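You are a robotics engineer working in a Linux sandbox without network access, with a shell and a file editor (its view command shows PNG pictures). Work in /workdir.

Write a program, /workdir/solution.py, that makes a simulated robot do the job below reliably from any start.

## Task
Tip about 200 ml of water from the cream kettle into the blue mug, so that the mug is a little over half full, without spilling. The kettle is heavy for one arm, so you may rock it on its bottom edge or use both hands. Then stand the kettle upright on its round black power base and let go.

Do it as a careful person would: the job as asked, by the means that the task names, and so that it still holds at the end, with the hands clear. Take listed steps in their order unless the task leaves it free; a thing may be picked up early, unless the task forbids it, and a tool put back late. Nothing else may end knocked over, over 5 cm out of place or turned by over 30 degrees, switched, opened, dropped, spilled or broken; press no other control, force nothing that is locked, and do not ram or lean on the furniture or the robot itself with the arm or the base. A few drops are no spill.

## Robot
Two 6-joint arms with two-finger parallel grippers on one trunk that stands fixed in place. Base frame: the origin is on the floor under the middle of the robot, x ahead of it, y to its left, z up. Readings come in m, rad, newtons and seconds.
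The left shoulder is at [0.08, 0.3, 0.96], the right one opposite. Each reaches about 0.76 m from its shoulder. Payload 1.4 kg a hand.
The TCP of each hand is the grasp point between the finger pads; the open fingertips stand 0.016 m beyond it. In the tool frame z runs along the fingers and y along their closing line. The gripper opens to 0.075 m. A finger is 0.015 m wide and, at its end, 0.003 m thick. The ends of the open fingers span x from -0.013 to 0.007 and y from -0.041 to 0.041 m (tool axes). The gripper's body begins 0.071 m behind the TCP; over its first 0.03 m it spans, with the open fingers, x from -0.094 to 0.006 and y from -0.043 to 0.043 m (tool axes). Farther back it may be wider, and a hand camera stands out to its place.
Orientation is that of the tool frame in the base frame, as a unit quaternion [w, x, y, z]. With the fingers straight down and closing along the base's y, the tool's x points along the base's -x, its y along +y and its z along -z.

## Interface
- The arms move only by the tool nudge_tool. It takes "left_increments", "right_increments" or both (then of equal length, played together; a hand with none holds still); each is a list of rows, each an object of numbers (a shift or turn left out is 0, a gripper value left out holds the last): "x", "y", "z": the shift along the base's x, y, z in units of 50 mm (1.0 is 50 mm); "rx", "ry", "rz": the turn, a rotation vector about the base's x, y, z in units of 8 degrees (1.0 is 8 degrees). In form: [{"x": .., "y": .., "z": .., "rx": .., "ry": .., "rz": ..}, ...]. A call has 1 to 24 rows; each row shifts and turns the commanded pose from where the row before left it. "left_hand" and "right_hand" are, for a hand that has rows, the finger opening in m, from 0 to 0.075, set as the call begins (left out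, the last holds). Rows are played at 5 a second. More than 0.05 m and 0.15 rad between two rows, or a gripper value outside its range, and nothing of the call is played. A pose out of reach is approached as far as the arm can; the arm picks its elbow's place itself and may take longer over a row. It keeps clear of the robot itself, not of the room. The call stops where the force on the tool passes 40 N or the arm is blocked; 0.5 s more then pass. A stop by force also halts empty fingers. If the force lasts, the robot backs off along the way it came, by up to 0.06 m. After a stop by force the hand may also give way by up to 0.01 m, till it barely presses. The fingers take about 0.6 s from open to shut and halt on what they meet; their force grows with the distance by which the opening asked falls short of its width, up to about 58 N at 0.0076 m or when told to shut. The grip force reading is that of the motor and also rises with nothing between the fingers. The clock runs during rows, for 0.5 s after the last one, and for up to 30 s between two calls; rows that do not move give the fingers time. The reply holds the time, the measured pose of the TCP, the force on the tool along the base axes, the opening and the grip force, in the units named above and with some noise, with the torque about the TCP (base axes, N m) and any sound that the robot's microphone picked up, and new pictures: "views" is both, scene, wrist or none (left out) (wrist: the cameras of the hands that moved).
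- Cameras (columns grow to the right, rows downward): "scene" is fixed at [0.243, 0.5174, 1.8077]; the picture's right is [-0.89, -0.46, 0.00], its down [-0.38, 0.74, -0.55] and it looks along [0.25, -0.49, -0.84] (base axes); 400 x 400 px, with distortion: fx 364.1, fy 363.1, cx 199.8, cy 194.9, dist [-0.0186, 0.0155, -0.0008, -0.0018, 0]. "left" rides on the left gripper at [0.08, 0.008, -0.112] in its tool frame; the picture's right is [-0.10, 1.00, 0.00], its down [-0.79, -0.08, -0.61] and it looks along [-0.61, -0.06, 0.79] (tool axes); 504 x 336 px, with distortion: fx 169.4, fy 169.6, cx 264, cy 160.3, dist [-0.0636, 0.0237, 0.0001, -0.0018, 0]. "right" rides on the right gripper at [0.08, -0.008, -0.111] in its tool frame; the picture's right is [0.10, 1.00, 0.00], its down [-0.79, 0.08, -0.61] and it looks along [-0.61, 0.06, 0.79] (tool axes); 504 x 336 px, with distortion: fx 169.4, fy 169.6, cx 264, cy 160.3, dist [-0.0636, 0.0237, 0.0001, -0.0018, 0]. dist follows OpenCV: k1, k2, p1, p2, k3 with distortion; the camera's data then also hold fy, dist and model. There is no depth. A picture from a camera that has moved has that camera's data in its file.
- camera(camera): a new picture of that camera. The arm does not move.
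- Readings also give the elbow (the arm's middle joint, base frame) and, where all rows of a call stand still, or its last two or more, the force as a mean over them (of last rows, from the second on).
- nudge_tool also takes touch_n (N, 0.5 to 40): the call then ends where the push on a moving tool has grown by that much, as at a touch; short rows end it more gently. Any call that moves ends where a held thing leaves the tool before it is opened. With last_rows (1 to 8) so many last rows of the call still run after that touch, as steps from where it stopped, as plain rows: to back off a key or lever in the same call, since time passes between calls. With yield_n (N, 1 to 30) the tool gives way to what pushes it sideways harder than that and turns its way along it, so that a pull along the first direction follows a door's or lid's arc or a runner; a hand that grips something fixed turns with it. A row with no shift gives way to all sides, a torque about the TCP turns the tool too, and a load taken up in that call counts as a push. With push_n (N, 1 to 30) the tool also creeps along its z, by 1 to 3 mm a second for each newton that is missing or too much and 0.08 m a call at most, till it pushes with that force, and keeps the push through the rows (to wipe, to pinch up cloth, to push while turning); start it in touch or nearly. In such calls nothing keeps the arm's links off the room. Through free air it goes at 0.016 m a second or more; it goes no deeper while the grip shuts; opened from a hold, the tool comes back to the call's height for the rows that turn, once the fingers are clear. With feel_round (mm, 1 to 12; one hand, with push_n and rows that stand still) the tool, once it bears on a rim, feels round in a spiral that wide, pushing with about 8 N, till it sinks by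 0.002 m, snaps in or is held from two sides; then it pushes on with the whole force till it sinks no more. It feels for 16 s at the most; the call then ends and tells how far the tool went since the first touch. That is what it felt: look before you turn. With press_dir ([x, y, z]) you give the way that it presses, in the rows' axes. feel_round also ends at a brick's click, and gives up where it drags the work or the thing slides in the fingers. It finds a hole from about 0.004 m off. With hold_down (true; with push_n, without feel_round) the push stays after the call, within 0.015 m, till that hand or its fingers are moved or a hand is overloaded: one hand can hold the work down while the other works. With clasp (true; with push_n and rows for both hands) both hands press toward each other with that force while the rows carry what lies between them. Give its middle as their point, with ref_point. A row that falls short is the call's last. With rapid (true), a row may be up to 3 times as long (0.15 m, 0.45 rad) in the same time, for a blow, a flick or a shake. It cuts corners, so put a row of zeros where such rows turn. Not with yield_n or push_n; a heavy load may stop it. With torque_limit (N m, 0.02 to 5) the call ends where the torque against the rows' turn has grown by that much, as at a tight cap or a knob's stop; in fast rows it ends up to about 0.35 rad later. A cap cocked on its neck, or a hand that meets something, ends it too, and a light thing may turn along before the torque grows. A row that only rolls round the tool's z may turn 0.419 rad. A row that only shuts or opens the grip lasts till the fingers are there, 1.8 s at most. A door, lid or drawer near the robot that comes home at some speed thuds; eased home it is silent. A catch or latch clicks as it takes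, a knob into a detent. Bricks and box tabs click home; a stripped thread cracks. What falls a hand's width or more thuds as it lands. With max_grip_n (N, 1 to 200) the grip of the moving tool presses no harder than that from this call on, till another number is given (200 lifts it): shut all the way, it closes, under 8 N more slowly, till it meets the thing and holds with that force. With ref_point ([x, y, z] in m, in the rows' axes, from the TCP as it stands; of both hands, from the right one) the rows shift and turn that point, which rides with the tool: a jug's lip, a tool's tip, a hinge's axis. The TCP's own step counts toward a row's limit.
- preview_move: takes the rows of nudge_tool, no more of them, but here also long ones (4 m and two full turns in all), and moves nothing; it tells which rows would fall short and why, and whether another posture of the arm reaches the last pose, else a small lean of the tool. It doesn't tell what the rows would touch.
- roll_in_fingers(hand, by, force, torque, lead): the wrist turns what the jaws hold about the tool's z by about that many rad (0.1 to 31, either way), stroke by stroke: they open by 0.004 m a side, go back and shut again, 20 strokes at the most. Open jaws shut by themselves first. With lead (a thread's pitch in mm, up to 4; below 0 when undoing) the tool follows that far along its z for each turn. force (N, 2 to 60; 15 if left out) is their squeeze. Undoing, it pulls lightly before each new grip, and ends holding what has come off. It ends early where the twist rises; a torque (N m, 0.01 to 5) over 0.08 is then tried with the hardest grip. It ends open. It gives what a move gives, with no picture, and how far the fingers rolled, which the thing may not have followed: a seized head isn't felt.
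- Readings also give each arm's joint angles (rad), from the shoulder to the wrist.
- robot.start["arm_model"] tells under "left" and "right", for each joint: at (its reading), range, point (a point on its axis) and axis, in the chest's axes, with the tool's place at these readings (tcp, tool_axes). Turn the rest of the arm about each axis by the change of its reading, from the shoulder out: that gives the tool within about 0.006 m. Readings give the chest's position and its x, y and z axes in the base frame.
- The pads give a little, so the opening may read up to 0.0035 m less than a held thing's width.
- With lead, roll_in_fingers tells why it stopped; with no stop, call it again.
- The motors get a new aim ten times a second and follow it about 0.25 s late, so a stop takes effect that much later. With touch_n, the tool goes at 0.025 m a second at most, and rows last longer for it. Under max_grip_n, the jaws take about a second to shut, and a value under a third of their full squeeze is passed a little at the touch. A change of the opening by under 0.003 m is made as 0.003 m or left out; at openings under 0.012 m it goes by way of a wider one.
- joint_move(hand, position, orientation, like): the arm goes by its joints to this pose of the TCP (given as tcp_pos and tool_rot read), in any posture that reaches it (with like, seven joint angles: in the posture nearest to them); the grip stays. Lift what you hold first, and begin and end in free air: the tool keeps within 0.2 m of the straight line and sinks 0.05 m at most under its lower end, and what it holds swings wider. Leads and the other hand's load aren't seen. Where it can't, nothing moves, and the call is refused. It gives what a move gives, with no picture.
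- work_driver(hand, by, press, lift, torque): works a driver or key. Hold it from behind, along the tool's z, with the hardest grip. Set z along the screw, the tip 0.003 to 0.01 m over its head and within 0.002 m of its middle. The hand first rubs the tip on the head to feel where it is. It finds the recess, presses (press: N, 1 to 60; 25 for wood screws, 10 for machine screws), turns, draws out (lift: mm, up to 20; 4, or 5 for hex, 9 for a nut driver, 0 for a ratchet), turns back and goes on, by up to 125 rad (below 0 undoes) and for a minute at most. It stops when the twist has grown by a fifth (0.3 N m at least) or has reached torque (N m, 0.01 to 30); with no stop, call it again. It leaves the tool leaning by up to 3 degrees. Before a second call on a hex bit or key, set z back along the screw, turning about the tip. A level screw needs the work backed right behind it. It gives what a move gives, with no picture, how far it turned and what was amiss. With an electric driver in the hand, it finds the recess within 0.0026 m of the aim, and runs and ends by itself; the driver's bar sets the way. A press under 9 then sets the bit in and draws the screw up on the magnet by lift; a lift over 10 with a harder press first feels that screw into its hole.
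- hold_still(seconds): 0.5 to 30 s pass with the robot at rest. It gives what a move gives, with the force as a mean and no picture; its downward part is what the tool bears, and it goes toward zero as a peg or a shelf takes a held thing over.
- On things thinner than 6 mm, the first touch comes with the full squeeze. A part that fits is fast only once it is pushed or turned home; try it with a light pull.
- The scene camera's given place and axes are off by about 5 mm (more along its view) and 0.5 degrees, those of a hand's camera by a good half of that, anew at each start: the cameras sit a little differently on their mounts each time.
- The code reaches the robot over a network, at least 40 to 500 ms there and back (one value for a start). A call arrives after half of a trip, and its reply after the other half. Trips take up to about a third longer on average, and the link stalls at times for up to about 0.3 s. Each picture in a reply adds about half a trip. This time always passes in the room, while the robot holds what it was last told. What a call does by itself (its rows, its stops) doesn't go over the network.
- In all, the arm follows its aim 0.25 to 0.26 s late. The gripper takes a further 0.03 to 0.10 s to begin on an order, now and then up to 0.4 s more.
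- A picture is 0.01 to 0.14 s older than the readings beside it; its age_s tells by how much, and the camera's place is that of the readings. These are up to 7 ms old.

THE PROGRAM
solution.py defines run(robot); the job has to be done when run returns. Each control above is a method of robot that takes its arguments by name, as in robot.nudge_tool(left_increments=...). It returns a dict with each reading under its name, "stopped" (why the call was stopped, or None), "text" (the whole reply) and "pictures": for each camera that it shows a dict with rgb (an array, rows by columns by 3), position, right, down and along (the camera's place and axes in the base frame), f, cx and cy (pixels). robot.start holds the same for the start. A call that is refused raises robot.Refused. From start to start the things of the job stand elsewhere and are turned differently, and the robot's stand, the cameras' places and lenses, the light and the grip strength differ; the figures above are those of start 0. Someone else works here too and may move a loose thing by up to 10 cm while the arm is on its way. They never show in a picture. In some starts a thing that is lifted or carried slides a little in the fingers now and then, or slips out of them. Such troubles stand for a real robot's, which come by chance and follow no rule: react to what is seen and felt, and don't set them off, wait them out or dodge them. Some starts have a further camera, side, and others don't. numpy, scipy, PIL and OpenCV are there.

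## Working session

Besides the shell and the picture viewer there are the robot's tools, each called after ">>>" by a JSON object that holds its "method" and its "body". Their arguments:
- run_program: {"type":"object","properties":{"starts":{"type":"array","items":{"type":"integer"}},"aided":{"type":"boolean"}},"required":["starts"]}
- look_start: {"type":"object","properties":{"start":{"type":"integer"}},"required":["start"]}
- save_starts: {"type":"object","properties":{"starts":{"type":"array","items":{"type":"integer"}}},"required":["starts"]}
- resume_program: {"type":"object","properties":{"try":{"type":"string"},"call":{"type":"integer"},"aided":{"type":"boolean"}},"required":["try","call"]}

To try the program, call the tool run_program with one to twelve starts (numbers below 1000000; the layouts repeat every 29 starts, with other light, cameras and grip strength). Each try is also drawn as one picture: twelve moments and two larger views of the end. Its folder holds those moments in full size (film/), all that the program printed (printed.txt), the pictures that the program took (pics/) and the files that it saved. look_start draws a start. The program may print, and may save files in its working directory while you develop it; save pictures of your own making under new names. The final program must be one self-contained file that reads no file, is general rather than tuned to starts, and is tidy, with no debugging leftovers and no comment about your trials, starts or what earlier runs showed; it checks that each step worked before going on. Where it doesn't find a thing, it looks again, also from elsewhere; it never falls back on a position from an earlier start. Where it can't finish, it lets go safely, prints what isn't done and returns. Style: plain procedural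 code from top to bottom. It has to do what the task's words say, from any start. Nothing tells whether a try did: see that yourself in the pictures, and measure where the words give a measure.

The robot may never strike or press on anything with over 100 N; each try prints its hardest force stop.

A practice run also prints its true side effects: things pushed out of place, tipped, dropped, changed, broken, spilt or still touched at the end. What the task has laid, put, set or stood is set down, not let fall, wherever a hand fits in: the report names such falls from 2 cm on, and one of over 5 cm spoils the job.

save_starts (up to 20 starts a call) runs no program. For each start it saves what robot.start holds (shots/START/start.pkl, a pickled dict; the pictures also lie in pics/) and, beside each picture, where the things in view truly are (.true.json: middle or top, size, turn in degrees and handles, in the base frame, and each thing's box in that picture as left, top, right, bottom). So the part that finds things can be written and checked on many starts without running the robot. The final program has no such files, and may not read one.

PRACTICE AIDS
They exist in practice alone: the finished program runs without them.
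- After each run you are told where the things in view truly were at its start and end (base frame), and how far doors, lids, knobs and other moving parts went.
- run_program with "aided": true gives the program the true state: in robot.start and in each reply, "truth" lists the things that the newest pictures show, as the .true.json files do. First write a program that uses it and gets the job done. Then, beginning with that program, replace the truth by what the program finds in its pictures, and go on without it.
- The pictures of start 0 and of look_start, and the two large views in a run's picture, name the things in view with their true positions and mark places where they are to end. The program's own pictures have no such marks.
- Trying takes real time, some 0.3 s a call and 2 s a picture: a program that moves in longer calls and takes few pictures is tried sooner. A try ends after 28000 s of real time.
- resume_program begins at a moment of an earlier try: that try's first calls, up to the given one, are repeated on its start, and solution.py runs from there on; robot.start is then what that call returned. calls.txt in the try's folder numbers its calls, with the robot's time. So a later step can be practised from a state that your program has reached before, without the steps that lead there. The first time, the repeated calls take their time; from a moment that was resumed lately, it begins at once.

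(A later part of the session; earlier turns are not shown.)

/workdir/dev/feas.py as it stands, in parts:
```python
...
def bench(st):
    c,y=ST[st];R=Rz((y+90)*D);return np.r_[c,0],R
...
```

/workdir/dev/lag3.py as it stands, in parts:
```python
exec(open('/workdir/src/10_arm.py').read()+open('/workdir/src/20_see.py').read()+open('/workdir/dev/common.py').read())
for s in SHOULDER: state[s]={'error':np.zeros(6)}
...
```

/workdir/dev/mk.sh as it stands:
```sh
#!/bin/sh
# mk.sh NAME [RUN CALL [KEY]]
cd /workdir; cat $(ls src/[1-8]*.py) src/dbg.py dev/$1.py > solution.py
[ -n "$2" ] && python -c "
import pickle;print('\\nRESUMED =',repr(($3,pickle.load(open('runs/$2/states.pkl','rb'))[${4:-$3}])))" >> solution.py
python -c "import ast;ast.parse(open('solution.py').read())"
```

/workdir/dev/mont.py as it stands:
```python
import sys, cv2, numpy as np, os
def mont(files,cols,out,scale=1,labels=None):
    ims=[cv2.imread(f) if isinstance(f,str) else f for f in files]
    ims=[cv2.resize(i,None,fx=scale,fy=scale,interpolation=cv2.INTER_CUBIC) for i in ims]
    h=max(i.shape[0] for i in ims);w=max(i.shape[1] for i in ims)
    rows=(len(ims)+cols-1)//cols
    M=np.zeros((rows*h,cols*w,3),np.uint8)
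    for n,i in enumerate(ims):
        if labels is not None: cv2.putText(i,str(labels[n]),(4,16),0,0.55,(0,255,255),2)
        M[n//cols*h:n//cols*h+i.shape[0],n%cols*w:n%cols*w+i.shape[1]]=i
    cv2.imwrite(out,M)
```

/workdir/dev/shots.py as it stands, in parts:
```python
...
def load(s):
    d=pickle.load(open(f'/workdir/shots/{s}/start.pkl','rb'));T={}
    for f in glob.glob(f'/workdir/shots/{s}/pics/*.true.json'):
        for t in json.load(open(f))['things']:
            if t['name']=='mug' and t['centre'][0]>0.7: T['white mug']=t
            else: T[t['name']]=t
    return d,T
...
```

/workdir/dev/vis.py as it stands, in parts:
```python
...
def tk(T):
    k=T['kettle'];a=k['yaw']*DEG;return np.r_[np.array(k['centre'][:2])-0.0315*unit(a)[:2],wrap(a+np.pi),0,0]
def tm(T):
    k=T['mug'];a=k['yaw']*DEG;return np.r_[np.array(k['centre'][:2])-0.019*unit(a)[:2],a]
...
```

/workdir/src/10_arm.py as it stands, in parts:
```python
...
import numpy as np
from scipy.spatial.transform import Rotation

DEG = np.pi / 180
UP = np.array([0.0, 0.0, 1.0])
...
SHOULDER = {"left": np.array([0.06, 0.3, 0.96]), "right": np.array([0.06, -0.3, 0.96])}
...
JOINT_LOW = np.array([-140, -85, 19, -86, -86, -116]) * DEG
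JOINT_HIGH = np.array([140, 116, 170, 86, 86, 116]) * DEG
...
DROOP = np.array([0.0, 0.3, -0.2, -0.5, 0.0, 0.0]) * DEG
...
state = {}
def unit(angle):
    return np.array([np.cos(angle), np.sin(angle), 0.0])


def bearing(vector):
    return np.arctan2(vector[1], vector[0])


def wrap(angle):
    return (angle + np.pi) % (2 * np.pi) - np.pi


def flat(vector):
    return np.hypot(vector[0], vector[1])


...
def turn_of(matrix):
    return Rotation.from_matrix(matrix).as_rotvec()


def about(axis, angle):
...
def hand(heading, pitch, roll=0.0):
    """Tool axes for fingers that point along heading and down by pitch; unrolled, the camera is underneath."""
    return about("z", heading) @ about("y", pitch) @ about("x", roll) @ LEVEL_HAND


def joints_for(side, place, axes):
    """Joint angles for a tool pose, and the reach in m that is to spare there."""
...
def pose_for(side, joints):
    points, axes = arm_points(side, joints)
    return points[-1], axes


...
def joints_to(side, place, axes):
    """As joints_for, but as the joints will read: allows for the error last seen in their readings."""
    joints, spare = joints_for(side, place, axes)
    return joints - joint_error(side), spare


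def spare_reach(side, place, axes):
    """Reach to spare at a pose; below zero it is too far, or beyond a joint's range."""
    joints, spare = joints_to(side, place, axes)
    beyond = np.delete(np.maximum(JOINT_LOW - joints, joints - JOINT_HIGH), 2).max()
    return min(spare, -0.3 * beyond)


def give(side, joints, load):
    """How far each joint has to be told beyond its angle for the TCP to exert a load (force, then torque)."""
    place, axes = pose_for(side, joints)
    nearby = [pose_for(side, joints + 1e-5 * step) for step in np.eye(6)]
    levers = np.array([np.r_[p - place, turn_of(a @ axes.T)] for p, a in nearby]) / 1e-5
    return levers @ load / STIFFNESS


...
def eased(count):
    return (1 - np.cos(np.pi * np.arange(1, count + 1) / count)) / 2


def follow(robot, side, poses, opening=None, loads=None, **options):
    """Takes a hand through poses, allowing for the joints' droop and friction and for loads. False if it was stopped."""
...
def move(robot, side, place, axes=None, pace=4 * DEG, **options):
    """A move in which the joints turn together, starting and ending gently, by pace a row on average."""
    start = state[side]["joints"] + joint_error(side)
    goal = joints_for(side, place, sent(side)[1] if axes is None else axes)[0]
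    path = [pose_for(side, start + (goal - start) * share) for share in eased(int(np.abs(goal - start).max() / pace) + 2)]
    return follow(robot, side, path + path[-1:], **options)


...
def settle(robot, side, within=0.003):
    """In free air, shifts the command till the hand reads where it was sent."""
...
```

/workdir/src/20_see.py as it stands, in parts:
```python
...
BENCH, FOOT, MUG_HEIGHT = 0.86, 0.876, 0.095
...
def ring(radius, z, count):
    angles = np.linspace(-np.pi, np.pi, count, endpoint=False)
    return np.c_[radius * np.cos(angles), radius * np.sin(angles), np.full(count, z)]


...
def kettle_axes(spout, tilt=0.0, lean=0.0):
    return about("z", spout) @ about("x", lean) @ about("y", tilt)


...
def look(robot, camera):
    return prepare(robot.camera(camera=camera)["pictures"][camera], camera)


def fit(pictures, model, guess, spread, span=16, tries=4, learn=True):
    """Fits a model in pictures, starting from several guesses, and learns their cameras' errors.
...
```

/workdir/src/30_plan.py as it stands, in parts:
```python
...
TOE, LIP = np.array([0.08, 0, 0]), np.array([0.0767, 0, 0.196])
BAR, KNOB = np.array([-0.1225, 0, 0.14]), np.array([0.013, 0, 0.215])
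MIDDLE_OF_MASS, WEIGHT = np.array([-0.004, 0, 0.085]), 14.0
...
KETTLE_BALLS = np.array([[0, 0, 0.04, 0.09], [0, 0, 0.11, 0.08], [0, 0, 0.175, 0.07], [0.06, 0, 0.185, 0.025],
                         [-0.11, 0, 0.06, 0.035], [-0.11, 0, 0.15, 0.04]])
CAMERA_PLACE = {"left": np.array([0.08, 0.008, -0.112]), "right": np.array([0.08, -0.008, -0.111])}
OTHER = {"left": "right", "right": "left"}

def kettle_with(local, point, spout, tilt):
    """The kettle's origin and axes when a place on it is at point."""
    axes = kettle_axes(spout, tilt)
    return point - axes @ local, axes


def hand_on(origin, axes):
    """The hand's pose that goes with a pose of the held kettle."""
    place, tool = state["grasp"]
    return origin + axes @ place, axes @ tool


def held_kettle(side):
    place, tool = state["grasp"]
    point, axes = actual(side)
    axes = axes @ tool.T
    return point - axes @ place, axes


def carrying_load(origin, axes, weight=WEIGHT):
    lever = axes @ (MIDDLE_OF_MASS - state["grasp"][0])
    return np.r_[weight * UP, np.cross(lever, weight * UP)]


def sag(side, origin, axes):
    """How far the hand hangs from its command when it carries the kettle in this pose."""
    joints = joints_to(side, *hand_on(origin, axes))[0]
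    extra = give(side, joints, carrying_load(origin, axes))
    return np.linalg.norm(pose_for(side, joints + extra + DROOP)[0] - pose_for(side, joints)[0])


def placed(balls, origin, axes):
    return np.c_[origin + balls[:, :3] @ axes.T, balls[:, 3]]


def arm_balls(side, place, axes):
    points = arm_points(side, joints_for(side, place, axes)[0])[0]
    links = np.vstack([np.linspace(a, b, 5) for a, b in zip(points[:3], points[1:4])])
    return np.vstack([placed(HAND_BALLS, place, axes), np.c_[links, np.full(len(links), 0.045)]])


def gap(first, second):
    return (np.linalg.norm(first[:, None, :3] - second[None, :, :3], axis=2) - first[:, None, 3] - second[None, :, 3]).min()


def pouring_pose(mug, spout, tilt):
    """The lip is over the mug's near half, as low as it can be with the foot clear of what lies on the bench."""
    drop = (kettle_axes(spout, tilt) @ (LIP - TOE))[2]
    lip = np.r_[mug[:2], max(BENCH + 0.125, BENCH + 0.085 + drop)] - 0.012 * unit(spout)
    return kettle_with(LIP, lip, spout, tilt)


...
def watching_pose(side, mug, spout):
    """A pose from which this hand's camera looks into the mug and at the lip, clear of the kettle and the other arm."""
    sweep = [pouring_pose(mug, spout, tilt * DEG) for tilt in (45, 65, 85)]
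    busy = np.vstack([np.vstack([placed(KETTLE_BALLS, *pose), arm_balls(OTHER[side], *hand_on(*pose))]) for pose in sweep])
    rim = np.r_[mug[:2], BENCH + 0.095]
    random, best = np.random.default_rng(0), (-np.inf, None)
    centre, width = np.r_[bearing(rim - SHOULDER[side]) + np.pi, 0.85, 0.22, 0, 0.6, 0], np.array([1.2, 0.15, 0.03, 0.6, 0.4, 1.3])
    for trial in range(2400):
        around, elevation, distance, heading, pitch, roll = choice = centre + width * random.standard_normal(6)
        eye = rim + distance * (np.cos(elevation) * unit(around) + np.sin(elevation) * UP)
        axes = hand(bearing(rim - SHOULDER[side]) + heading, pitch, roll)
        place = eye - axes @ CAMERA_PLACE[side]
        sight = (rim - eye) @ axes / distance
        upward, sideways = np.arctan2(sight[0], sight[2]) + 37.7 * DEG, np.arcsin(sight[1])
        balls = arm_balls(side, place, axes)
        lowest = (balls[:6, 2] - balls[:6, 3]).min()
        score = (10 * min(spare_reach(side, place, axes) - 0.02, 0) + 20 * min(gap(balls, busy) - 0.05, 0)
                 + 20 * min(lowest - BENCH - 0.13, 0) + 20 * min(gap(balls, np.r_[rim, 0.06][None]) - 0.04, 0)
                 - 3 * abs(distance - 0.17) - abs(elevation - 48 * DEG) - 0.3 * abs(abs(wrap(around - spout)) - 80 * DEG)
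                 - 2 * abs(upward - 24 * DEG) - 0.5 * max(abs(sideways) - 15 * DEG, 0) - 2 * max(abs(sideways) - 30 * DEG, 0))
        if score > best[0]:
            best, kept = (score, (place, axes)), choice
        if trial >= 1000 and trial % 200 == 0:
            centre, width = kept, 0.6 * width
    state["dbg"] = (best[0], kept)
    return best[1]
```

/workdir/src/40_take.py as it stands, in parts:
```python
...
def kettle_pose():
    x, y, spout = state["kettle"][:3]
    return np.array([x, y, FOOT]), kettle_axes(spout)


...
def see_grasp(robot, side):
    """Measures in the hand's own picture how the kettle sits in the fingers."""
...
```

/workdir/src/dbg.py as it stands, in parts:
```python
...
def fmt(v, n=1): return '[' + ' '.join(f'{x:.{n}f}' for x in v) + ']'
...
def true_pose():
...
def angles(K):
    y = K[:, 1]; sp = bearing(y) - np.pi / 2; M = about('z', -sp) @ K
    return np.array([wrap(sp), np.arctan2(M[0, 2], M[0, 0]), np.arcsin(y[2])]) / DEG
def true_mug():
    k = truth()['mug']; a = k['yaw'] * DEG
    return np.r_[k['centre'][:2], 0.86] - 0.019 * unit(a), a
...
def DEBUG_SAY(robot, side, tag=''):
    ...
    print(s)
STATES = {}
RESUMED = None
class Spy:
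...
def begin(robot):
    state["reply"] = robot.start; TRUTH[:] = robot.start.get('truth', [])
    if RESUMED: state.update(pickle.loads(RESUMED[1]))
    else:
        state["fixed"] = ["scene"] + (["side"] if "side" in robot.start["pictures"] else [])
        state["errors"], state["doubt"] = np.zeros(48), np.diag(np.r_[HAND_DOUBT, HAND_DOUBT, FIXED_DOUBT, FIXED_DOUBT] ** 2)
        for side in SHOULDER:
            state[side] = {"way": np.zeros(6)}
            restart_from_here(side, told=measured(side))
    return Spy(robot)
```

View /workdir/view/a.png

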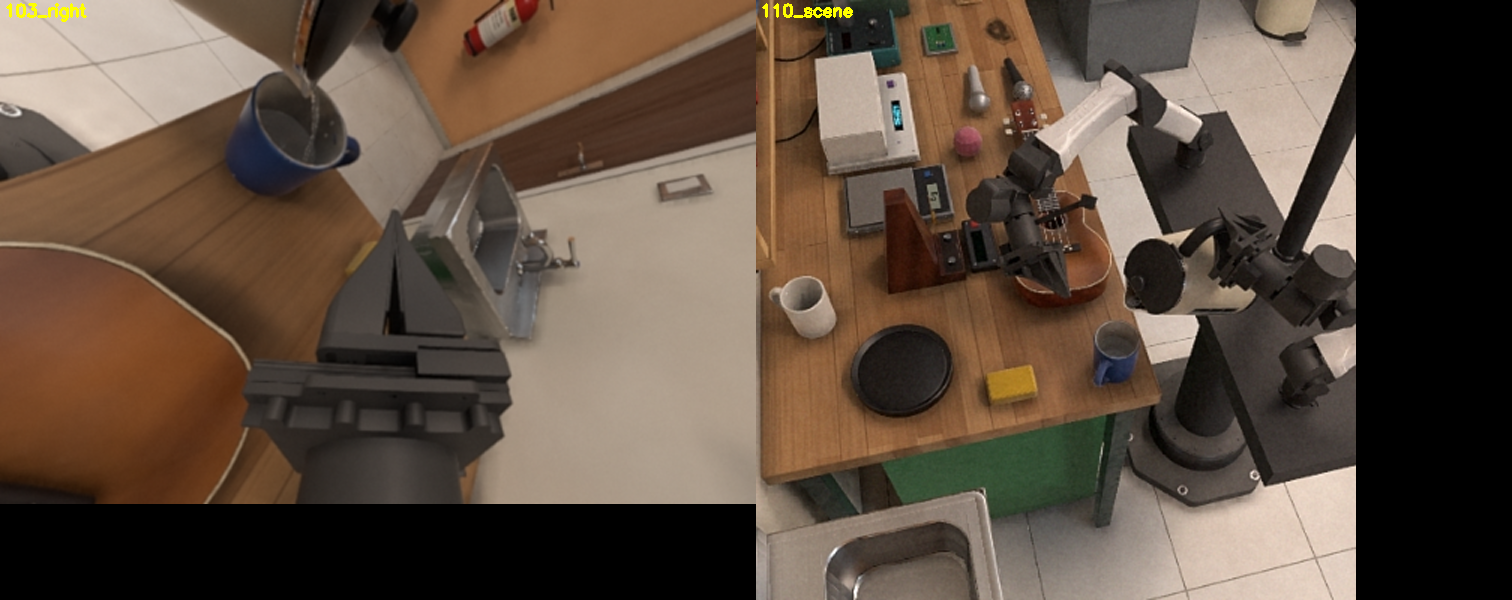

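```bash
cd /workdir && python - <<'EOF'
import re
s=open('src/30_plan.py').read()
a=s.index('def pouring_pose'); 
new='''def lip_pose(values):
    """The kettle's origin and axes for its lip's place and its spout bearing, tilt and lean."""
    axes = kettle_axes(*values[3:])
    return values[:3] - axes @ LIP, axes


def tipped_kettle(values):
    return [(kettle_outline, *lip_pose(values))]


def pouring_values(mug, spout, tilt, higher=0.0):
    """The lip is over the mug's near half, as low as it can be with the foot clear of what lies on the bench."""
    drop = (kettle_axes(spout, tilt) @ (LIP - TOE))[2]
    lip = np.r_[mug[:2], max(BENCH + 0.125, BENCH + 0.085 + drop) + higher] - 0.014 * unit(spout)
    return np.r_[lip, spout, tilt, 0.0]


def pouring_cost(side, mug, spout):
    """Low where the arm sags little, has room to move and is far from its wrist's limits."""
    worst = 0
    for tilt in np.array([45, 65, 85]) * DEG:
        kettle = lip_pose(pouring_values(mug, spout, tilt))
        joints, spare = joints_to(side, *hand_on(*kettle))
        room = np.minimum(joints - JOINT_LOW, JOINT_HIGH - joints).min()
        balls = placed(KETTLE_BALLS, *kettle)
        worst = max(worst, sag(side, *kettle) + 0.15 * max(abs(joints[4]) - 66 * DEG, 0) + 0.5 * max(12 * DEG - room, 0)
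                    + 2 * max(0.03 - spare, 0) + max(0.13 - (balls[:, 0] - balls[:, 3]).min(), 0))
    return worst


def pouring_way(side, mug):
    """The best bearing for the spout."""
    spouts = bearing(np.r_[mug[:2], 0] - SHOULDER[side]) + np.arange(-20, 121, 4) * DEG
    return min(spouts, key=lambda spout: pouring_cost(side, mug, spout))


def view_margin(points, eye, axes):
    """How far points lie inside the part of a hand's picture that its shut fingers leave free, as a tangent."""
    right, down, along = CAMERA_AXES @ axes.T @ (points - eye).T
    across, down = np.abs(right) / np.maximum(along, 0.01), down / np.maximum(along, 0.01)
    return np.min([1.35 - across, 0.9 - np.abs(down), 0.8 * (across - 0.75 * down - 0.21)])


def watching_pose(side, mug, spout):
    """A pose from which this hand's camera looks into the mug and at the lid, clear of the kettle and the other arm."""
    sweep = [lip_pose(pouring_values(mug, spout, tilt * DEG)) for tilt in (45, 65, 85)]
    busy = np.vstack([np.vstack([placed(KETTLE_BALLS, *pose), arm_balls(OTHER[side], *hand_on(*pose))]) for pose in sweep])
    rim, (origin, tipped) = np.r_[mug[:2], BENCH + MUG_HEIGHT], sweep[1]
    busy = np.vstack([busy, np.r_[rim, 0.05], np.r_[state["kettle"][:2], BENCH, 0.25]])
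    wanted = np.vstack([rim + ring(0.04, 0, 8), rim + ring(0.04, -MUG_HEIGHT, 8)])
    lid = origin + ring(0.06, 0.2, 8) @ tipped.T

    def pose(choice):
        around, elevation, distance, heading, pitch, roll = choice
        eye = rim + distance * (np.cos(elevation) * unit(around) + np.sin(elevation) * UP)
        axes = hand(bearing(rim - SHOULDER[side]) + heading, pitch, roll)
        return eye - axes @ CAMERA_PLACE[side], axes

    def cost(choice):
        (around, elevation, distance), (place, axes) = choice[:3], pose(choice)
        eye, balls = place + axes @ CAMERA_PLACE[side], arm_balls(side, place, axes)
        lowest = (balls[:6, 2] - balls[:6, 3]).min()
        return (20 * max(0.03 - spare_reach(side, place, axes), 0) + 20 * max(0.05 - gap(balls, busy), 0)
                + 20 * max(BENCH + 0.13 - lowest, 0) + 4 * abs(distance - 0.17) + 1.5 * abs(elevation - 52 * DEG)
                + 0.2 * abs(abs(wrap(around - spout)) - 75 * DEG)
                + 2 * max(0.15 - view_margin(wanted, eye, axes), 0) + 0.4 * max(0.08 - view_margin(lid, eye, axes), 0))

    around = bearing(SHOULDER[side] - rim)
    bounds = [(around - 2.2, around + 2.2), (0.6, 1.2), (0.13, 0.28), (-1.4, 1.4), (-0.4, 1.5), (-2.0, 2.0)]
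    return pose(differential_evolution(cost, bounds, popsize=8, maxiter=70, seed=0, polish=False).x)
'''
s=s[:a]+new
s=s.replace('OTHER = {','CAMERA_AXES = np.array([[0, 1, 0], [-0.79, 0, -0.61], [-0.61, 0, 0.79]])\nOTHER = {')
open('src/30_plan.py','w').write(s)
s=open('src/10_arm.py').read()
s=s.replace('from scipy.spatial','from scipy.optimize import differential_evolution\nfrom scipy.spatial')
open('src/10_arm.py','w').write(s)
EOF
cat dev/shots.py | head -30
cat > dev/watch.py <<'EOF'
exec(open('/workdir/dev/vis.py').read())
import time
state['grasp']=(BAR,hand(-85*DEG,-5*DEG))
def parked(side):
    sw=35*DEG*np.sign(SHOULDER[side][1]); return joints_for(side,SHOULDER[side]+0.27*unit(sw)+0.16*UP,hand(sw,50*DEG))[0]
for s in map(int,sys.argv[1:]):
    T=load(s)[1]; k=tk(T); m=tm(T); state['kettle']=k
    side=min(SHOULDER,key=lambda q:flat(np.r_[k[:2],0]-SHOULDER[q])); o=OTHER[side]
    t=time.time(); sp=pouring_way(side,m); p,R=watching_pose(o,m,sp); t=time.time()-t
    eye=p+R@CAMERA_PLACE[o]; rim=np.r_[m[:2],0.955]; d=eye-rim
    sweep=[lip_pose(pouring_values(m,sp,x*DEG)) for x in (45,65,85)]
    busy=np.vstack([np.vstack([placed(KETTLE_BALLS,*q),arm_balls(side,*hand_on(*q))]) for q in sweep])
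    q0=parked(o); q1=joints_for(o,p,R)[0]; path=[arm_balls(o,*pose_for(o,q0+(q1-q0)*x)) for x in np.linspace(0,1,15)]
    hv=lip_pose(pouring_values(m,sp,45*DEG,0.06)); busy2=np.vstack([placed(KETTLE_BALLS,*hv),arm_balls(side,*hand_on(*hv))])
    X=about('z',k[2]-np.pi/2); met=np.array([np.r_[np.r_[k[:2],0.86]+X@[x,y,z],0.0] for x,z in ((-0.16,0.06),(-0.07,0.21),(-0.01,0.21),(-0.12,0.17)) for y in (-0.195,-0.25)])
    print(s,side,f"sp{sp/DEG:.0f} c{pouring_cost(side,m,sp)*1000:.0f} d{np.linalg.norm(d):.3f} el{np.arctan2(d[2],flat(d))/DEG:.0f} ar{wrap(bearing(d)-sp)/DEG:.0f} q{np.round(q1/DEG).astype(int)} gap{gap(path[-1],busy)*1000:.0f} path{min(gap(b,busy2) for b in path)*1000:.0f} low{min((b[:,2]-b[:,3])[[0,1,2,3,4,5]].min() for b in path)-0.86:.2f} met{min(gap(b,met) for b in path)*1000:.0f} vm{view_margin(np.vstack([rim+ring(.04,0,8),rim+ring(.04,-.095,8)]),eye,R):.2f} vl{view_margin(sweep[1][0]+ring(.06,.2,8)@sweep[1][1].T,eye,R):.2f} t{t:.1f}")
EOF
python dev/watch.py $(seq 0 28)
```

```text
import pickle,json,glob,numpy as np
def load(s):
    d=pickle.load(open(f'/workdir/shots/{s}/start.pkl','rb'));T={}
    for f in glob.glob(f'/workdir/shots/{s}/pics/*.true.json'):
        for t in json.load(open(f))['things']:
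            if t['name']=='mug' and t['centre'][0]>0.7: T['white mug']=t
            else: T[t['name']]=t
    return d,T
def loadpic(path):
    import cv2
    c=json.load(open(path+'.json'))
    for k in('position','right','down','along'): c[k]=np.array(c[k])
    c['rgb']=cv2.imread(path+'.png')[...,::-1].copy();return c
def mugaxis(m):
    a=np.radians(m['yaw']);return np.array(m['centre'][:2])-0.019*np.array([np.cos(a),np.sin(a)])
0 left sp-15 c74 d0.279 el52 ar-96 q[-1 34 53 66 68 36] gap50 path67 low0.24 met315 vm0.16 vl-0.38 t1.9
1 left sp-22 c76 d0.280 el42 ar-61 q[  8  22  56  73  19 -61] gap50 path42 low0.21 met319 vm0.15 vl0.03 t2.4
2 left sp-20 c76 d0.280 el41 ar-70 q[  8  24  55  73  17 -53] gap50 path43 low0.20 met312 vm0.15 vl0.01 t2.2
3 left sp-25 c76 d0.280 el45 ar-50 q[  8  22  55  78  20 -69] gap50 path40 low0.21 met331 vm0.15 vl-0.00 t1.8
4 left sp-12 c78 d0.279 el52 ar-97 q[-2 39 59 38 76 69] gap50 path71 low0.21 met241 vm0.15 vl-0.45 t2.4
5 left sp-15 c85 d0.280 el52 ar-97 q[-8 40 54 50 78 61] gap50 path70 low0.21 met265 vm0.15 vl-0.43 t2.4
6 left sp18 c102 d0.280 el35 ar-65 q[ 39  34  54  41  42 -80] gap35 path31 low0.22 met119 vm0.15 vl-0.29 t2.0
7 left sp-11 c73 d0.280 el52 ar-91 q[ 4 39 56 49 77 59] gap50 path70 low0.21 met265 vm0.15 vl-0.36 t2.4
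8 left sp-16 c77 d0.280 el51 ar-90 q[-5 40 54 64 80 47] gap50 path71 low0.21 met306 vm0.17 vl-0.36 t2.4
9 left sp-13 c101 d0.280 el52 ar-102 q[-13  40  54  52  78  58] gap50 path71 low0.21 met282 vm0.15 vl-0.52 t2.5
10 left sp4 c63 d0.280 el52 ar-100 q[19 42 53 30 68 77] gap50 path72 low0.21 met108 vm0.16 vl-0.52 t2.4
11 left sp22 c64 d0.280 el52 ar-118 q[31 45 53 12 54 98] gap50 path57 low0.21 met134 vm0.16 vl-0.79 t2.4
12 left sp-11 c102 d0.280 el52 ar-105 q[-11  42  53  42  76  68] gap50 path73 low0.21 met257 vm0.15 vl-0.56 t2.5
13 left sp16 c64 d0.279 el52 ar-105 q[29 44 55 17 64 91] gap50 path74 low0.21 met106 vm0.16 vl-0.60 t1.9
14 left sp10 c71 d0.280 el36 ar-90 q[  40   17   72   80   23 -110] gap26 path16 low0.16 met202 vm0.17 vl0.07 t1.1
15 left sp7 c70 d0.280 el34 ar-78 q[ 35  31  53  49  14 -51] gap42 path37 low0.21 met119 vm0.15 vl-0.06 t1.2
16 left sp-15 c85 d0.280 el52 ar-97 q[-8 41 53 49 78 62] gap49 path70 low0.21 met263 vm0.15 vl-0.43 t1.2
17 right sp65 c72 d0.280 el52 ar64 q[-15  13  90  14 -46 -76] gap49 path63 low0.24 met308 vm0.15 vl-0.24 t1.0
18 left sp11 c70 d0.279 el35 ar-86 q[  23   14  130  -57   80 -110] gap30 path53 low0.14 met94 vm0.20 vl0.09 t1.6
19 left sp-14 c102 d0.280 el52 ar-109 q[-14  36  53  59  69  45] gap50 path66 low0.23 met303 vm0.15 vl-0.57 t1.5
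20 left sp5 c62 d0.280 el52 ar-103 q[20 42 53 28 65 79] gap50 path71 low0.22 met112 vm0.15 vl-0.55 t1.4
21 right sp70 c67 d0.280 el52 ar62 q[-16   3  98  20 -43 -69] gap50 path60 low0.24 met344 vm0.15 vl-0.19 t1.6
22 left sp-20 c83 d0.280 el38 ar-73 q[  2  26  53  73  20 -55] gap50 path46 low0.20 met308 vm0.16 vl0.06 t1.5
23 right sp69 c74 d0.280 el52 ar53 q[-10  19  77  33 -56 -59] gap50 path62 low0.24 met332 vm0.15 vl-0.18 t1.5
24 left sp-5 c117 d0.280 el52 ar-113 q[-10  43  53  30  72  79] gap50 path64 low0.21 met237 vm0.15 vl-0.68 t1.6
25 left sp-12 c81 d0.280 el52 ar-99 q[-4 38 60 35 76 71] gap50 path71 low0.21 met244 vm0.15 vl-0.46 t1.6
26 left sp6 c66 d0.280 el35 ar-62 q[  20   22   88   11   71 -109] gap32 path58 low0.20 met68 vm0.15 vl-0.23 t1.2
27 right sp75 c74 d0.279 el52 ar64 q[ -7 -12 125  -7 -44 -97] gap50 path68 low0.22 met398 vm0.16 vl-0.30 t1.8
28 left sp-20 c83 d0.279 el39 ar-74 q[  2  26  53  71  18 -54] gap50 path45 low0.20 met303 vm0.15 vl0.01 t1.9
```

```bash
cd /workdir && python - <<'EOF'
s=open('src/30_plan.py').read()
s=s.replace('''    rim, (origin, tipped) = np.r_[mug[:2], BENCH + MUG_HEIGHT], sweep[1]
''','''    rim = np.r_[mug[:2], BENCH + MUG_HEIGHT]
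''')
s=s.replace('''    wanted = np.vstack([rim + ring(0.04, 0, 8), rim + ring(0.04, -MUG_HEIGHT, 8)])
    lid = origin + ring(0.06, 0.2, 8) @ tipped.T
''','''    wanted = rim + np.vstack([ring(0.04, -MUG_HEIGHT, 8), ring(0.04, 0, 8), ring(0.02, 0.05, 4)])
''')
s=s.replace(''' + 0.4 * max(0.08 - view_margin(lid, eye, axes), 0))''',')')
s=s.replace("20 * max(0.05 - gap(balls, busy), 0)","20 * max(0.04 - gap(balls, busy), 0)").replace("1.5 * abs(elevation - 52 * DEG)","1.5 * abs(elevation - 50 * DEG)")
s=s.replace("looks into the mug and at the lid,","looks into the mug and at the lip,")
s=s.replace("+ 0.2 * abs(abs(wrap(around - spout)) - 75 * DEG)","+ 0.1 * abs(abs(wrap(around - spout)) - 60 * DEG)")
open('src/30_plan.py','w').write(s)
EOF
python dev/watch.py 0 1 4 6 9 10 11 13 14 15 17 18 22 24 26 27
```

```text
0 left sp-15 c74 d0.196 el50 ar-80 q[ 3 44 61 47 70 54] gap39 path83 low0.13 met234 vm0.16 vl-10.90 t1.5
1 left sp-22 c76 d0.256 el50 ar-88 q[ 13  26  54  80 -12 -17] gap40 path37 low0.19 met327 vm0.15 vl-4.37 t1.4
4 left sp-12 c78 d0.197 el50 ar-88 q[ 1 48 55 38 67 65] gap40 path75 low0.14 met187 vm0.15 vl-9.93 t1.1
6 left sp18 c102 d0.216 el50 ar-106 q[32 40 72  8 53 91] gap40 path58 low0.15 met85 vm0.16 vl-5.63 t1.1
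9 left sp-13 c101 d0.232 el40 ar-123 q[-6 34 56 80 18 23] gap41 path40 low0.13 met312 vm0.16 vl-14.61 t2.2
10 left sp4 c63 d0.222 el50 ar-113 q[20 24 96 -7 43 98] gap40 path48 low0.16 met91 vm0.16 vl-5.46 t2.2
11 left sp22 c64 d0.228 el50 ar-115 q[32 50 53 13 48 95] gap40 path46 low0.16 met104 vm0.16 vl-4.51 t1.6
13 left sp16 c64 d0.220 el50 ar-110 q[30 37 76  3 47 95] gap40 path52 low0.15 met81 vm0.16 vl-5.53 t1.3
14 left sp10 c71 d0.216 el50 ar-108 q[26 31 87 -1 49 94] gap40 path56 low0.15 met88 vm0.16 vl-6.10 t1.1
15 left sp7 c70 d0.213 el50 ar-106 q[24 30 88 -1 50 93] gap40 path57 low0.15 met84 vm0.15 vl-6.46 t1.0
17 right sp65 c72 d0.195 el50 ar62 q[ -17   17  112  -18  -32 -103] gap40 path95 low0.13 met272 vm0.15 vl-7.66 t1.1
18 left sp11 c70 d0.222 el50 ar-113 q[25 30 86 -2 46 95] gap40 path48 low0.16 met86 vm0.16 vl-5.28 t1.4
22 left sp-20 c83 d0.216 el50 ar-104 q[-8 34 61 80 34 32] gap40 path55 low0.13 met314 vm0.07 vl-10.19 t1.5
24 left sp-5 c117 d0.215 el50 ar-109 q[-8 48 54 29 64 76] gap40 path54 low0.15 met195 vm0.15 vl-6.68 t1.3
26 left sp6 c66 d0.233 el50 ar-113 q[20 30 87 -3 47 97] gap40 path51 low0.16 met70 vm0.17 vl-3.03 t1.1
27 right sp75 c74 d0.207 el50 ar61 q[-20  27  64  80  -5 -39] gap40 path80 low0.13 met373 vm0.15 vl-16.64 t1.1
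```

```bash
cd /workdir && sed -i 's/+ 0.1 \* abs(abs(wrap(around - spout)) - 60 \* DEG)/+ 0.8 * max(abs(wrap(around - spout)) - 80 * DEG, 0)/' src/30_plan.py && python dev/watch.py 0 1 6 9 10 11 13 14 15 17 18 22 24 26 | cut -c1-110
cat > src/50_carry.py <<'EOF'


def smooth(share):
    share = np.clip(share, 0, 1)
    return share * share * (3 - 2 * share)


def resting_load(origin, axes, share):
    """What the hand exerts to balance the kettle on its toe and to take a share of its weight off the toe."""
    lever = axes @ (state["grasp"][0] - TOE)
    way = np.cross(axes[:, 1], lever)
    moment = np.cross(axes @ (MIDDLE_OF_MASS - TOE), state["weight"] * UP) @ axes[:, 1]
    load = share * carrying_load(origin, axes) + (1 - share) * np.r_[moment * way / (way @ way), 0, 0, 0]
    return load * min(np.arccos(min(axes[2, 2], 1)) / (4 * DEG), 1)


def carry(robot, side, poses, shares=1.0):
    """Takes the held kettle through poses, bearing these shares of its weight."""
    loads = [resting_load(*pose, share) for pose, share in zip(poses, np.broadcast_to(shares, len(poses)))]
    return follow(robot, side, [hand_on(*pose) for pose in poses], loads=loads)


def rocking_tilt(side, toe, spout):
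    """How far the arm can tip the kettle on its toe with some reach to spare."""
    tilts = np.arange(20, 7, -1) * DEG
    return next((tilt for tilt in tilts if spare_reach(side, *hand_on(*kettle_with(TOE, toe, spout, tilt))) > 0.025), tilts[-1])


def flight(low, high):
    """Poses from the kettle on its toe to the kettle in the air, each given as the hand's place, spout bearing and tilt.

    The arm can't hold it still at full stretch, so it rises a little and is drawn in without a pause."""
    poses = []
    for row in range(23):
        across, up = smooth((row - 6) / 15), np.interp(row, [2, 7, 14], [0, 0.25, 1])
        values = low + (high - low) * [across, across, up, across, across]
        poses.append(kettle_with(state["grasp"][0], values[:3], *values[3:]))
    return poses


def by_hand(local, point, spout, tilt):
    return np.r_[hand_on(*kettle_with(local, point, spout, tilt))[0], spout, tilt]


def lift_kettle(robot, side, waiting):
    """Rocks the kettle onto its toe, then carries it to wait above the mug."""
    origin, axes = kettle_pose()
    toe, spout = origin + axes @ TOE, state["kettle"][2]
    tilt, shares = rocking_tilt(side, toe, spout), np.r_[eased(9), 1]
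    if not carry(robot, side, [kettle_with(TOE, toe, spout, tilt * share) for share in shares], RESTING * shares):
        return False
    DEBUG_SAY(robot, side, f"rocked {tilt / DEG:.0f}")
    poses = flight(by_hand(TOE, toe, spout, tilt), by_hand(LIP, waiting[:3], *waiting[3:5]))
    return carry(robot, side, poses[1:], np.interp(np.arange(1, 23), [0, 4], [RESTING, 1]))
EOF
sed -i 's/^MIDDLE_OF_MASS, WEIGHT = .*/MIDDLE_OF_MASS, WEIGHT, RESTING = np.array([-0.004, 0, 0.085]), 14.0, 0.15/; s/def carrying_load(origin, axes, weight=WEIGHT):/def carrying_load(origin, axes):/; s/return np.r_\[weight \* UP, np.cross(lever, weight \* UP)\]/return state["weight"] * np.r_[UP, np.cross(lever, UP)]/' src/30_plan.py
sed -i "s/^state\['grasp'\]=/state['weight']=14;state['grasp']=/" dev/watch.py
python - <<'EOF'
s=open('/workdir/src/dbg.py').read()
s=s.replace("    return Spy(robot)","    state.setdefault('weight', WEIGHT)\n    return Spy(robot)")
s=s.replace("STATES = {}","""def lip_values(o, K): return np.r_[o + K @ LIP, angles(K) * DEG]
def fv(v): return fmt(v[:3] * 1000, 0) + fmt(wrap(v[3:]) / DEG)
def TELL(robot, side, tag=''):
    robot.camera(camera='scene'); DEBUG_SAY(robot, side, tag); tp = true_pose()
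    if tp: h = held_kettle(side); print('    true', fmt(angles(tp[1])), 'true-held', fv(lip_values(*tp) - lip_values(*h)), 'toe', fmt((tp[0] + tp[1] @ TOE - h[0] - h[1] @ TOE) * 1000, 0))
STATES = {}""")
open('/workdir/src/dbg.py','w').write(s)
EOF
cat > dev/e27.py <<'EOF'
def run(robot):
    robot = begin(robot); side = state['arm']; other = OTHER[side]
    if RESUMED: see_grasp(robot, side); TELL(robot, side, 'start')
    mug = state['mug']; spout = state['spout'] = pouring_way(side, mug)
    waiting = pouring_values(mug, spout, 45 * DEG, 0.06)
    if not lift_kettle(robot, side, waiting): return
    TELL(robot, side, 'hop')
    before = state['grasp']; see_grasp(robot, side); print('slip', fmt((state['grasp'][0] - before[0]) * 1000), fmt(turn_of(state['grasp'][1] @ before[1].T) / DEG))
    TELL(robot, side, 'regrasp')
    move(robot, other, *watching_pose(other, mug, spout), opening=0.0); settle(robot, other, 0.006)
    pics = [look(robot, c) for c in state['fixed'] + [other]]
    m = fit(pics, standing_mug, mug, [0.005, 0.005, 0.1], 44, 8); print('mug', m, true_mug())
    settle(robot, other, 0.003)
    for t in (50, 55, 58):
        carry(robot, side, [lip_pose(pouring_values(mug, spout, t * DEG, 0.03))] * 3)
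    pics = [look(robot, c) for c in state['fixed'] + [other]]
    m = fit(pics, standing_mug, mug, [0.005, 0.005, 0.1], 16, 8); print('mug', m)
    tv = lip_values(*true_pose()); g = lip_values(*held_kettle(side))
    for P in (pics[:1], pics[:-1][::-1], pics[::-1]):
        v = fit(P, tipped_kettle, g, np.repeat([0.02, 5 * DEG], 3), 20, 8, learn=False)
        print('fit-true', None if v is None else fv(v - tv), 'held-true', fv(g - tv))
EOF
sh dev/mk.sh e27 043_start10 74
```

```text
0 left sp-15 c74 d0.274 el44 ar-78 q[ 19  26  54  63  -1 -41] gap40 path32 low0.21 met297 vm0.15 vl-0.59 t1.4
1 left sp-22 c76 d0.263 el50 ar-79 q[ 15  25  53  76  -8 -31] gap40 path33 low0.20 met320 vm0.16 vl-2.31 t1.3
6 left sp18 c102 d0.228 el50 ar-102 q[31 46 57 22 58 82] gap41 path65 low0.16 met87 vm0.17 vl-2.90 t1.1
9 left sp-13 c101 d0.278 el38 ar-80 q[  2  29  53  57  15 -56] gap41 path35 low0.21 met262 vm0.15 vl-0.26 t1.2
10 left sp4 c63 d0.280 el34 ar-59 q[ 28  34  53  45  41 -80] gap40 path38 low0.22 met100 vm0.15 vl-0.27 t1.1
11 left sp22 c64 d0.280 el34 ar-66 q[  33   41   55   31   70 -110] gap30 path52 low0.21 met97 vm0.15 vl-0.28 
13 left sp16 c64 d0.279 el35 ar-57 q[  32   37   53   45   66 -110] gap33 path53 low0.22 met84 vm0.15 vl-0.32 
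14 left sp10 c71 d0.279 el35 ar-60 q[ 34  33  53  44  40 -79] gap38 path34 low0.22 met113 vm0.15 vl-0.27 t1.1
15 left sp7 c70 d0.279 el35 ar-59 q[ 32  33  54  46  39 -79] gap40 path35 low0.22 met110 vm0.16 vl-0.27 t1.1
17 right sp65 c72 d0.213 el50 ar63 q[-20  37  53  70 -22 -53] gap41 path92 low0.14 met300 vm0.11 vl-11.55 t1.1
18 left sp11 c70 d0.260 el50 ar-101 q[22 39 65 19 57 87] gap63 path78 low0.18 met84 vm0.17 vl-2.24 t0.9
22 left sp-20 c83 d0.275 el47 ar-78 q[  9  25  53  67  -1 -44] gap40 path29 low0.21 met298 vm0.15 vl-0.88 t1.1
24 left sp-5 c117 d0.215 el50 ar-109 q[-8 49 53 30 64 76] gap40 path54 low0.15 met194 vm0.15 vl-6.79 t1.1
26 left sp6 c66 d0.280 el34 ar-64 q[ 27  33  55  40  43 -81] gap35 path32 low0.22 met81 vm0.15 vl-0.30 t1.1
```

>>> {"method": "resume_program", "body": {"try": "043_start10", "call": 74, "aided": true}}

```text
start 10: the program ran to its end; ended at 176 s after 4 calls; force stops 1, the hardest at 40 N; side effects: kettle is still touched; picture: runs/044_start10/film.png
truly, at the start (base frame, m): kettle middle [0.76, -0.013, 0.974], turned -90.0 degrees; mug middle [0.448, 0.079, 0.907], turned -61.0 degrees; kettle base middle [0.76, 0.018, 0.871], turned -90.0 degrees; bench tuner power key middle [0.564, -0.296, 0.882], slid to -0.0 (shut 0.0, open 0.002); bench tuner middle [0.56, -0.25, 0.87], turned -90.0 degrees; ukulele g string middle [0.428, -0.328, 0.929], slid to -0.0 (shut 0.0, open 0.003); ukulele c string middle [0.417, -0.328, 0.929], slid to -0.0 (shut 0.0, open 0.003); ukulele e string middle [0.405, -0.327, 0.929], slid to -0.0 (shut 0.0, open 0.003); ukulele a string middle [0.394, -0.327, 0.929], slid to -0.0 (shut 0.0, open 0.003); ukulele middle [0.41, -0.341, 0.894], turned 178.0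 degrees; metronome tempo knob middle [0.622, -0.26, 0.896], turned to 135.0 degrees (shut 0.0, open 270.0); metronome run knob middle [0.622, -0.2, 0.896], turned to 0.0 degrees (shut 0.0, open 90.0); metronome rod middle [0.641, -0.23, 0.99], turned to -0.0 degrees (shut -30.0, open 30.0); metronome middle [0.678, -0.23, 0.965], turned -90.0 degrees; parts scale tare key middle [0.64, -0.455, 0.884], slid to -0.0 (shut 0.0, open 0.002); foam windscreen middle [0.54, -0.53, 0.889]
truly, at the end (base frame, m): kettle middle [0.746, 0.006, 0.996], turned -137.0 degrees; mug middle [0.448, 0.079, 0.907], turned -61.0 degrees; kettle base middle [0.761, 0.018, 0.871], turned -90.0 degrees; kettle lid middle [0.788, 0.034, 1.087], turned to -0.0 degrees (shut 0.0, open 82.0); kettle switch middle [0.648, 0.054, 0.935], turned to 0.0 degrees (shut 0.0, open 14.0); metronome rod middle [0.641, -0.231, 0.99], turned to 0.5 degrees (shut -30.0, open 30.0); metronome middle [0.678, -0.23, 0.965], turned -90.0 degrees; metronome run knob middle [0.622, -0.2, 0.896], turned to 0.0 degrees (shut 0.0, open 90.0); ukulele a peg middle [0.362, -0.527, 0.898], turned to 0.0 degrees (shut -180.0, open 180.0); ukulele a string middle [0.394, -0.327, 0.929], slid to -0.0 (shut 0.0, open 0.003); ukulele e string middle [0.405, -0.327, 0.929], slid to -0.0 (shut 0.0, open 0.003); ukulele e peg middle [0.36, -0.563, 0.898], turned to 0.0 degrees (shut -180.0, open 180.0); cleaning sponge middle [0.56, 0.08, 0.875]; ukulele c string middle [0.417, -0.328, 0.929], slid to -0.0 (shut 0.0, open 0.003); ukulele g string middle [0.428, -0.328, 0.929], slid to -0.0 (shut 0.0, open 0.003); metronome tempo knob middle [0.622, -0.26, 0.896], turned to 135.0 degrees (shut 0.0, open 270.0)
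truly, parts that move: bench tuner power key slides from 0 (shut) to 2 (open) mm: -0 at the start, -0 to -0 on the way, -0 at the end; ukulele g string slides from 0 (shut) to 3 (open) mm: -0 at the start, -0 to -0 on the way, -0 at the end; ukulele c string slides from 0 (shut) to 3 (open) mm: -0 at the start, -0 to -0 on the way, -0 at the end; ukulele e string slides from 0 (shut) to 3 (open) mm: -0 at the start, -0 to -0 on the way, -0 at the end; ukulele a string slides from 0 (shut) to 3 (open) mm: -0 at the start, -0 to -0 on the way, -0 at the end; metronome tempo knob turns from 0 (shut) to 270 (open) degrees: 135 at the start, 135 to 135 on the way, 135 at the end; metronome run knob turns from 0 (shut) to 90 (open) degrees: 0 at the start, 0 to 0 on the way, 0 at the end; metronome rod turns from -30 (shut) to 30 (open) degrees: -0 at the start, -0.4 to 0.5 on the way, 0.5 at the end
start #76 t170 e[2 1 1] r[-2 1 1] w25.1 lag7 K[0.758 0.012] y-137 t0 B[0.760 0.017] y-90
    true [42.6 -0.2 0.0] true-held [-4 3 -1][0.5 0.4 -0.5] toe [-4 1 -1]
rocked 13 #77 t173 e[2 2 -9] r[1 0 1] w24.2 lag68 K[0.779 0.029] y-137 t10 B[0.761 0.018] y-90
The left arm was stopped: stopped in row 11 (left hand): the force on the tool passed its limit at 40 N (the reading
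```

```bash
cd /workdir && tail -3 runs/044_start10/calls.txt | cut -c1-900; cat > dev/t3.py <<'EOF'
exec(open('/workdir/dev/vis.py').read())
for f in ('40_take','50_carry'): exec(open(f'/workdir/src/{f}.py').read())
def DEBUG_SAY(*a): pass
S=pickle.load(open(f'/workdir/runs/{sys.argv[1]}/states.pkl','rb')); state.update(pickle.loads(S[int(sys.argv[2])])); state.setdefault('weight',14.)
side=state['arm']
class R:
    def nudge_tool(s,**k): print('rows',len(k[side+'_increments'])); return state['reply']
mug=state['mug']; sp=pouring_way(side,mug); w=pouring_values(mug,sp,45*DEG,0.06)
def carry(robot,side,poses,shares=1.0):
    for pose,sh in zip(poses,np.broadcast_to(shares,len(poses))):
        q,spare=joints_to(side,*hand_on(*pose)); g=give(side,q,resting_load(*pose,sh)); aim=q+DROOP+g
        print(np.round(q/DEG,1),np.round(g/DEG,1),f'spare{spare*1000:.0f} lag{np.linalg.norm(pose_for(side,aim)[0]-pose_for(side,q)[0])*1000:.0f}','toe',np.round((pose[0]+pose[1]@TOE)*1000))
    return True
lift_kettle(R(),side,w)
EOF
python dev/t3.py 044_start10 77
```

```text
76 170.2 s camera
77 173.0 s nudge_tool
78 175.8 s nudge_tool
[-26.8  55.1  65.4 -35.9 -16.4  -4.9] [ 0.1 -0.2 -0.1 -0.5  0.3  0.1] spare50 lag6 toe [821.  64. 876.]
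[-26.4  55.1  64.4 -34.7 -16.6  -6. ] [ 0.5 -0.7 -0.5 -2.   1.   0.3] spare48 lag24 toe [821.  64. 876.]
[-25.9  55.1  62.8 -33.  -16.9  -7.7] [ 1.1 -1.6 -1.2 -4.3  2.1  0.7] spare45 lag51 toe [821.  64. 876.]
[-25.3  55.3  60.7 -30.7 -17.4  -9.8] [ 1.3 -1.9 -1.4 -5.3  2.5  1. ] spare41 lag63 toe [821.  64. 876.]
[-24.5  55.6  58.1 -28.3 -17.9 -12. ] [ 1.3 -2.  -1.5 -5.4  2.4  1.1] spare37 lag63 toe [821.  64. 876.]
[-23.8  56.2  55.5 -25.8 -18.4 -14.1] [ 1.2 -2.  -1.5 -5.6  2.3  1.3] spare33 lag64 toe [821.  64. 876.]
[-23.3  56.7  53.1 -23.8 -18.9 -15.8] [ 1.2 -2.  -1.5 -5.7  2.2  1.3] spare29 lag64 toe [821.  64. 876.]
[-22.9  57.2  51.4 -22.4 -19.2 -16.9] [ 1.1 -2.1 -1.5 -5.7  2.1  1.4] spare26 lag65 toe [821.  64. 876.]
[-22.8  57.4  50.7 -21.9 -19.3 -17.3] [ 1.1 -2.1 -1.5 -5.8  2.1  1.4] spare26 lag65 toe [821.  64. 876.]
[-22.8  57.4  50.7 -21.9 -19.3 -17.3] [ 1.1 -2.1 -1.5 -5.8  2.1  1.4] spare26 lag65 toe [821.  64. 876.]
[-22.8  57.4  50.7 -21.9 -19.3 -17.3] [ 0.8 -3.4 -2.4 -9.4  1.5  2.7] spare26 lag102 toe [821.  64. 876.]
[-22.8  57.4  50.7 -21.9 -19.3 -17.3] [  0.6  -4.8  -3.4 -13.1   1.    4. ] spare26 lag140 toe [821.  64. 876.]
[-22.8  57.2  49.  -19.9 -19.3 -17.3] [  0.3  -6.1  -4.3 -16.8   0.4   5.3] spare23 lag179 toe [821.  64. 885.]
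[-22.8  57.1  47.  -17.9 -19.3 -17.3] [ -0.   -7.4  -5.2 -20.5  -0.1   6.7] spare21 lag218 toe [821.  64. 895.]
[-22.8  57.2  44.7 -15.7 -19.3 -17.3] [ -0.   -7.4  -5.2 -20.5  -0.1   6.7] spare18 lag218 toe [821.  64. 904.]
[-22.8  57.4  42.1 -13.3 -19.3 -17.3] [ -0.   -7.5  -5.2 -20.5  -0.1   6.7] spare15 lag218 toe [821.  64. 913.]
[-22.7  55.4  43.8 -12.9 -19.8 -17.7] [ -0.   -7.4  -5.2 -20.5  -0.1   6.6] spare17 lag217 toe [816.  64. 922.]
[-22.5  50.1  48.8 -12.6 -21.3 -19. ] [  0.   -7.2  -5.2 -20.5  -0.1   6.4] spare23 lag212 toe [799.  63. 939.]
[-22.1  42.9  56.9 -13.2 -23.7 -20.8] [ -0.   -7.   -5.2 -20.4  -0.    6.1] spare35 lag204 toe [774.  62. 954.]
[-21.7  34.9  65.5 -13.6 -26.7 -23.2] [  0.   -6.7  -5.2 -20.2   0.1   5.7] spare50 lag193 toe [740.  60. 968.]
[-21.1  26.6  73.6 -13.  -30.4 -25.9] [ -0.   -6.3  -5.1 -19.8   0.1   5.2] spare67 lag181 toe [700.  59. 982.]
[-20.4  18.3  80.5 -11.3 -34.5 -28.9] [ -0.   -5.9  -5.1 -19.3   0.2   4.7] spare83 lag166 toe [653.  58. 995.]
[-19.7  10.4  85.8  -8.3 -38.9 -32. ] [ -0.   -5.4  -4.9 -18.5   0.2   4.1] spare97 lag149 toe [ 603.   58. 1009.]
[-18.9   3.   89.4  -4.  -43.5 -35.1] [  0.   -4.9  -4.8 -17.6   0.2   3.5] spare106 lag132 toe [ 550.   59. 1023.]
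[-18.   -4.6  96.8  -3.3 -48.  -38. ] [ -0.   -4.4  -4.7 -16.6   0.2   2.9] spare127 lag116 toe [ 497.   61. 1018.]
[-17.1 -11.5 102.6  -1.7 -52.4 -40.6] [ -0.   -4.   -4.5 -15.5   0.1   2.3] spare145 lag100 toe [ 446.   65. 1013.]
[-16.3 -17.6 106.9   0.6 -56.5 -42.9] [ -0.   -3.5  -4.3 -14.3   0.    1.8] spare159 lag86 toe [ 399.   69. 1010.]
[-15.6 -22.7 110.    3.2 -59.9 -44.7] [  0.   -3.1  -4.2 -13.3  -0.1   1.3] spare169 lag75 toe [ 358.   74. 1008.]
[-15.  -26.6 112.    5.6 -62.7 -46. ] [  0.   -2.9  -4.  -12.4  -0.2   1. ] spare176 lag67 toe [ 327.   78. 1006.]
[-14.6 -29.1 113.2   7.3 -64.5 -46.8] [ -0.   -2.7  -3.9 -11.9  -0.3   0.7] spare180 lag62 toe [ 306.   81. 1005.]
[-14.4 -29.9 113.5   7.9 -65.1 -47.1] [ -0.   -2.6  -3.9 -11.7  -0.3   0.6] spare181 lag60 toe [ 299.   82. 1005.]
[-14.4 -29.9 113.5   7.9 -65.1 -47.1] [ -0.   -2.6  -3.9 -11.7  -0.3   0.6] spare181 lag60 toe [ 299.   82. 1005.]
```

```bash
cd /workdir && python - <<'EOF'
s=open('src/50_carry.py').read()
s=s.replace("def carry(robot, side, poses, shares=1.0):","def carry(robot, side, poses, shares=1.0, **options):").replace("for pose in poses], loads=loads)","for pose in poses], loads=loads, **options)")
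s=s.replace("[0, 4], [RESTING, 1]))","[0, 4], [RESTING, 1]), touch_n=40)")
open('src/50_carry.py','w').write(s)
EOF
sh dev/mk.sh e27 043_start10 74
```

```text
(no output)
```

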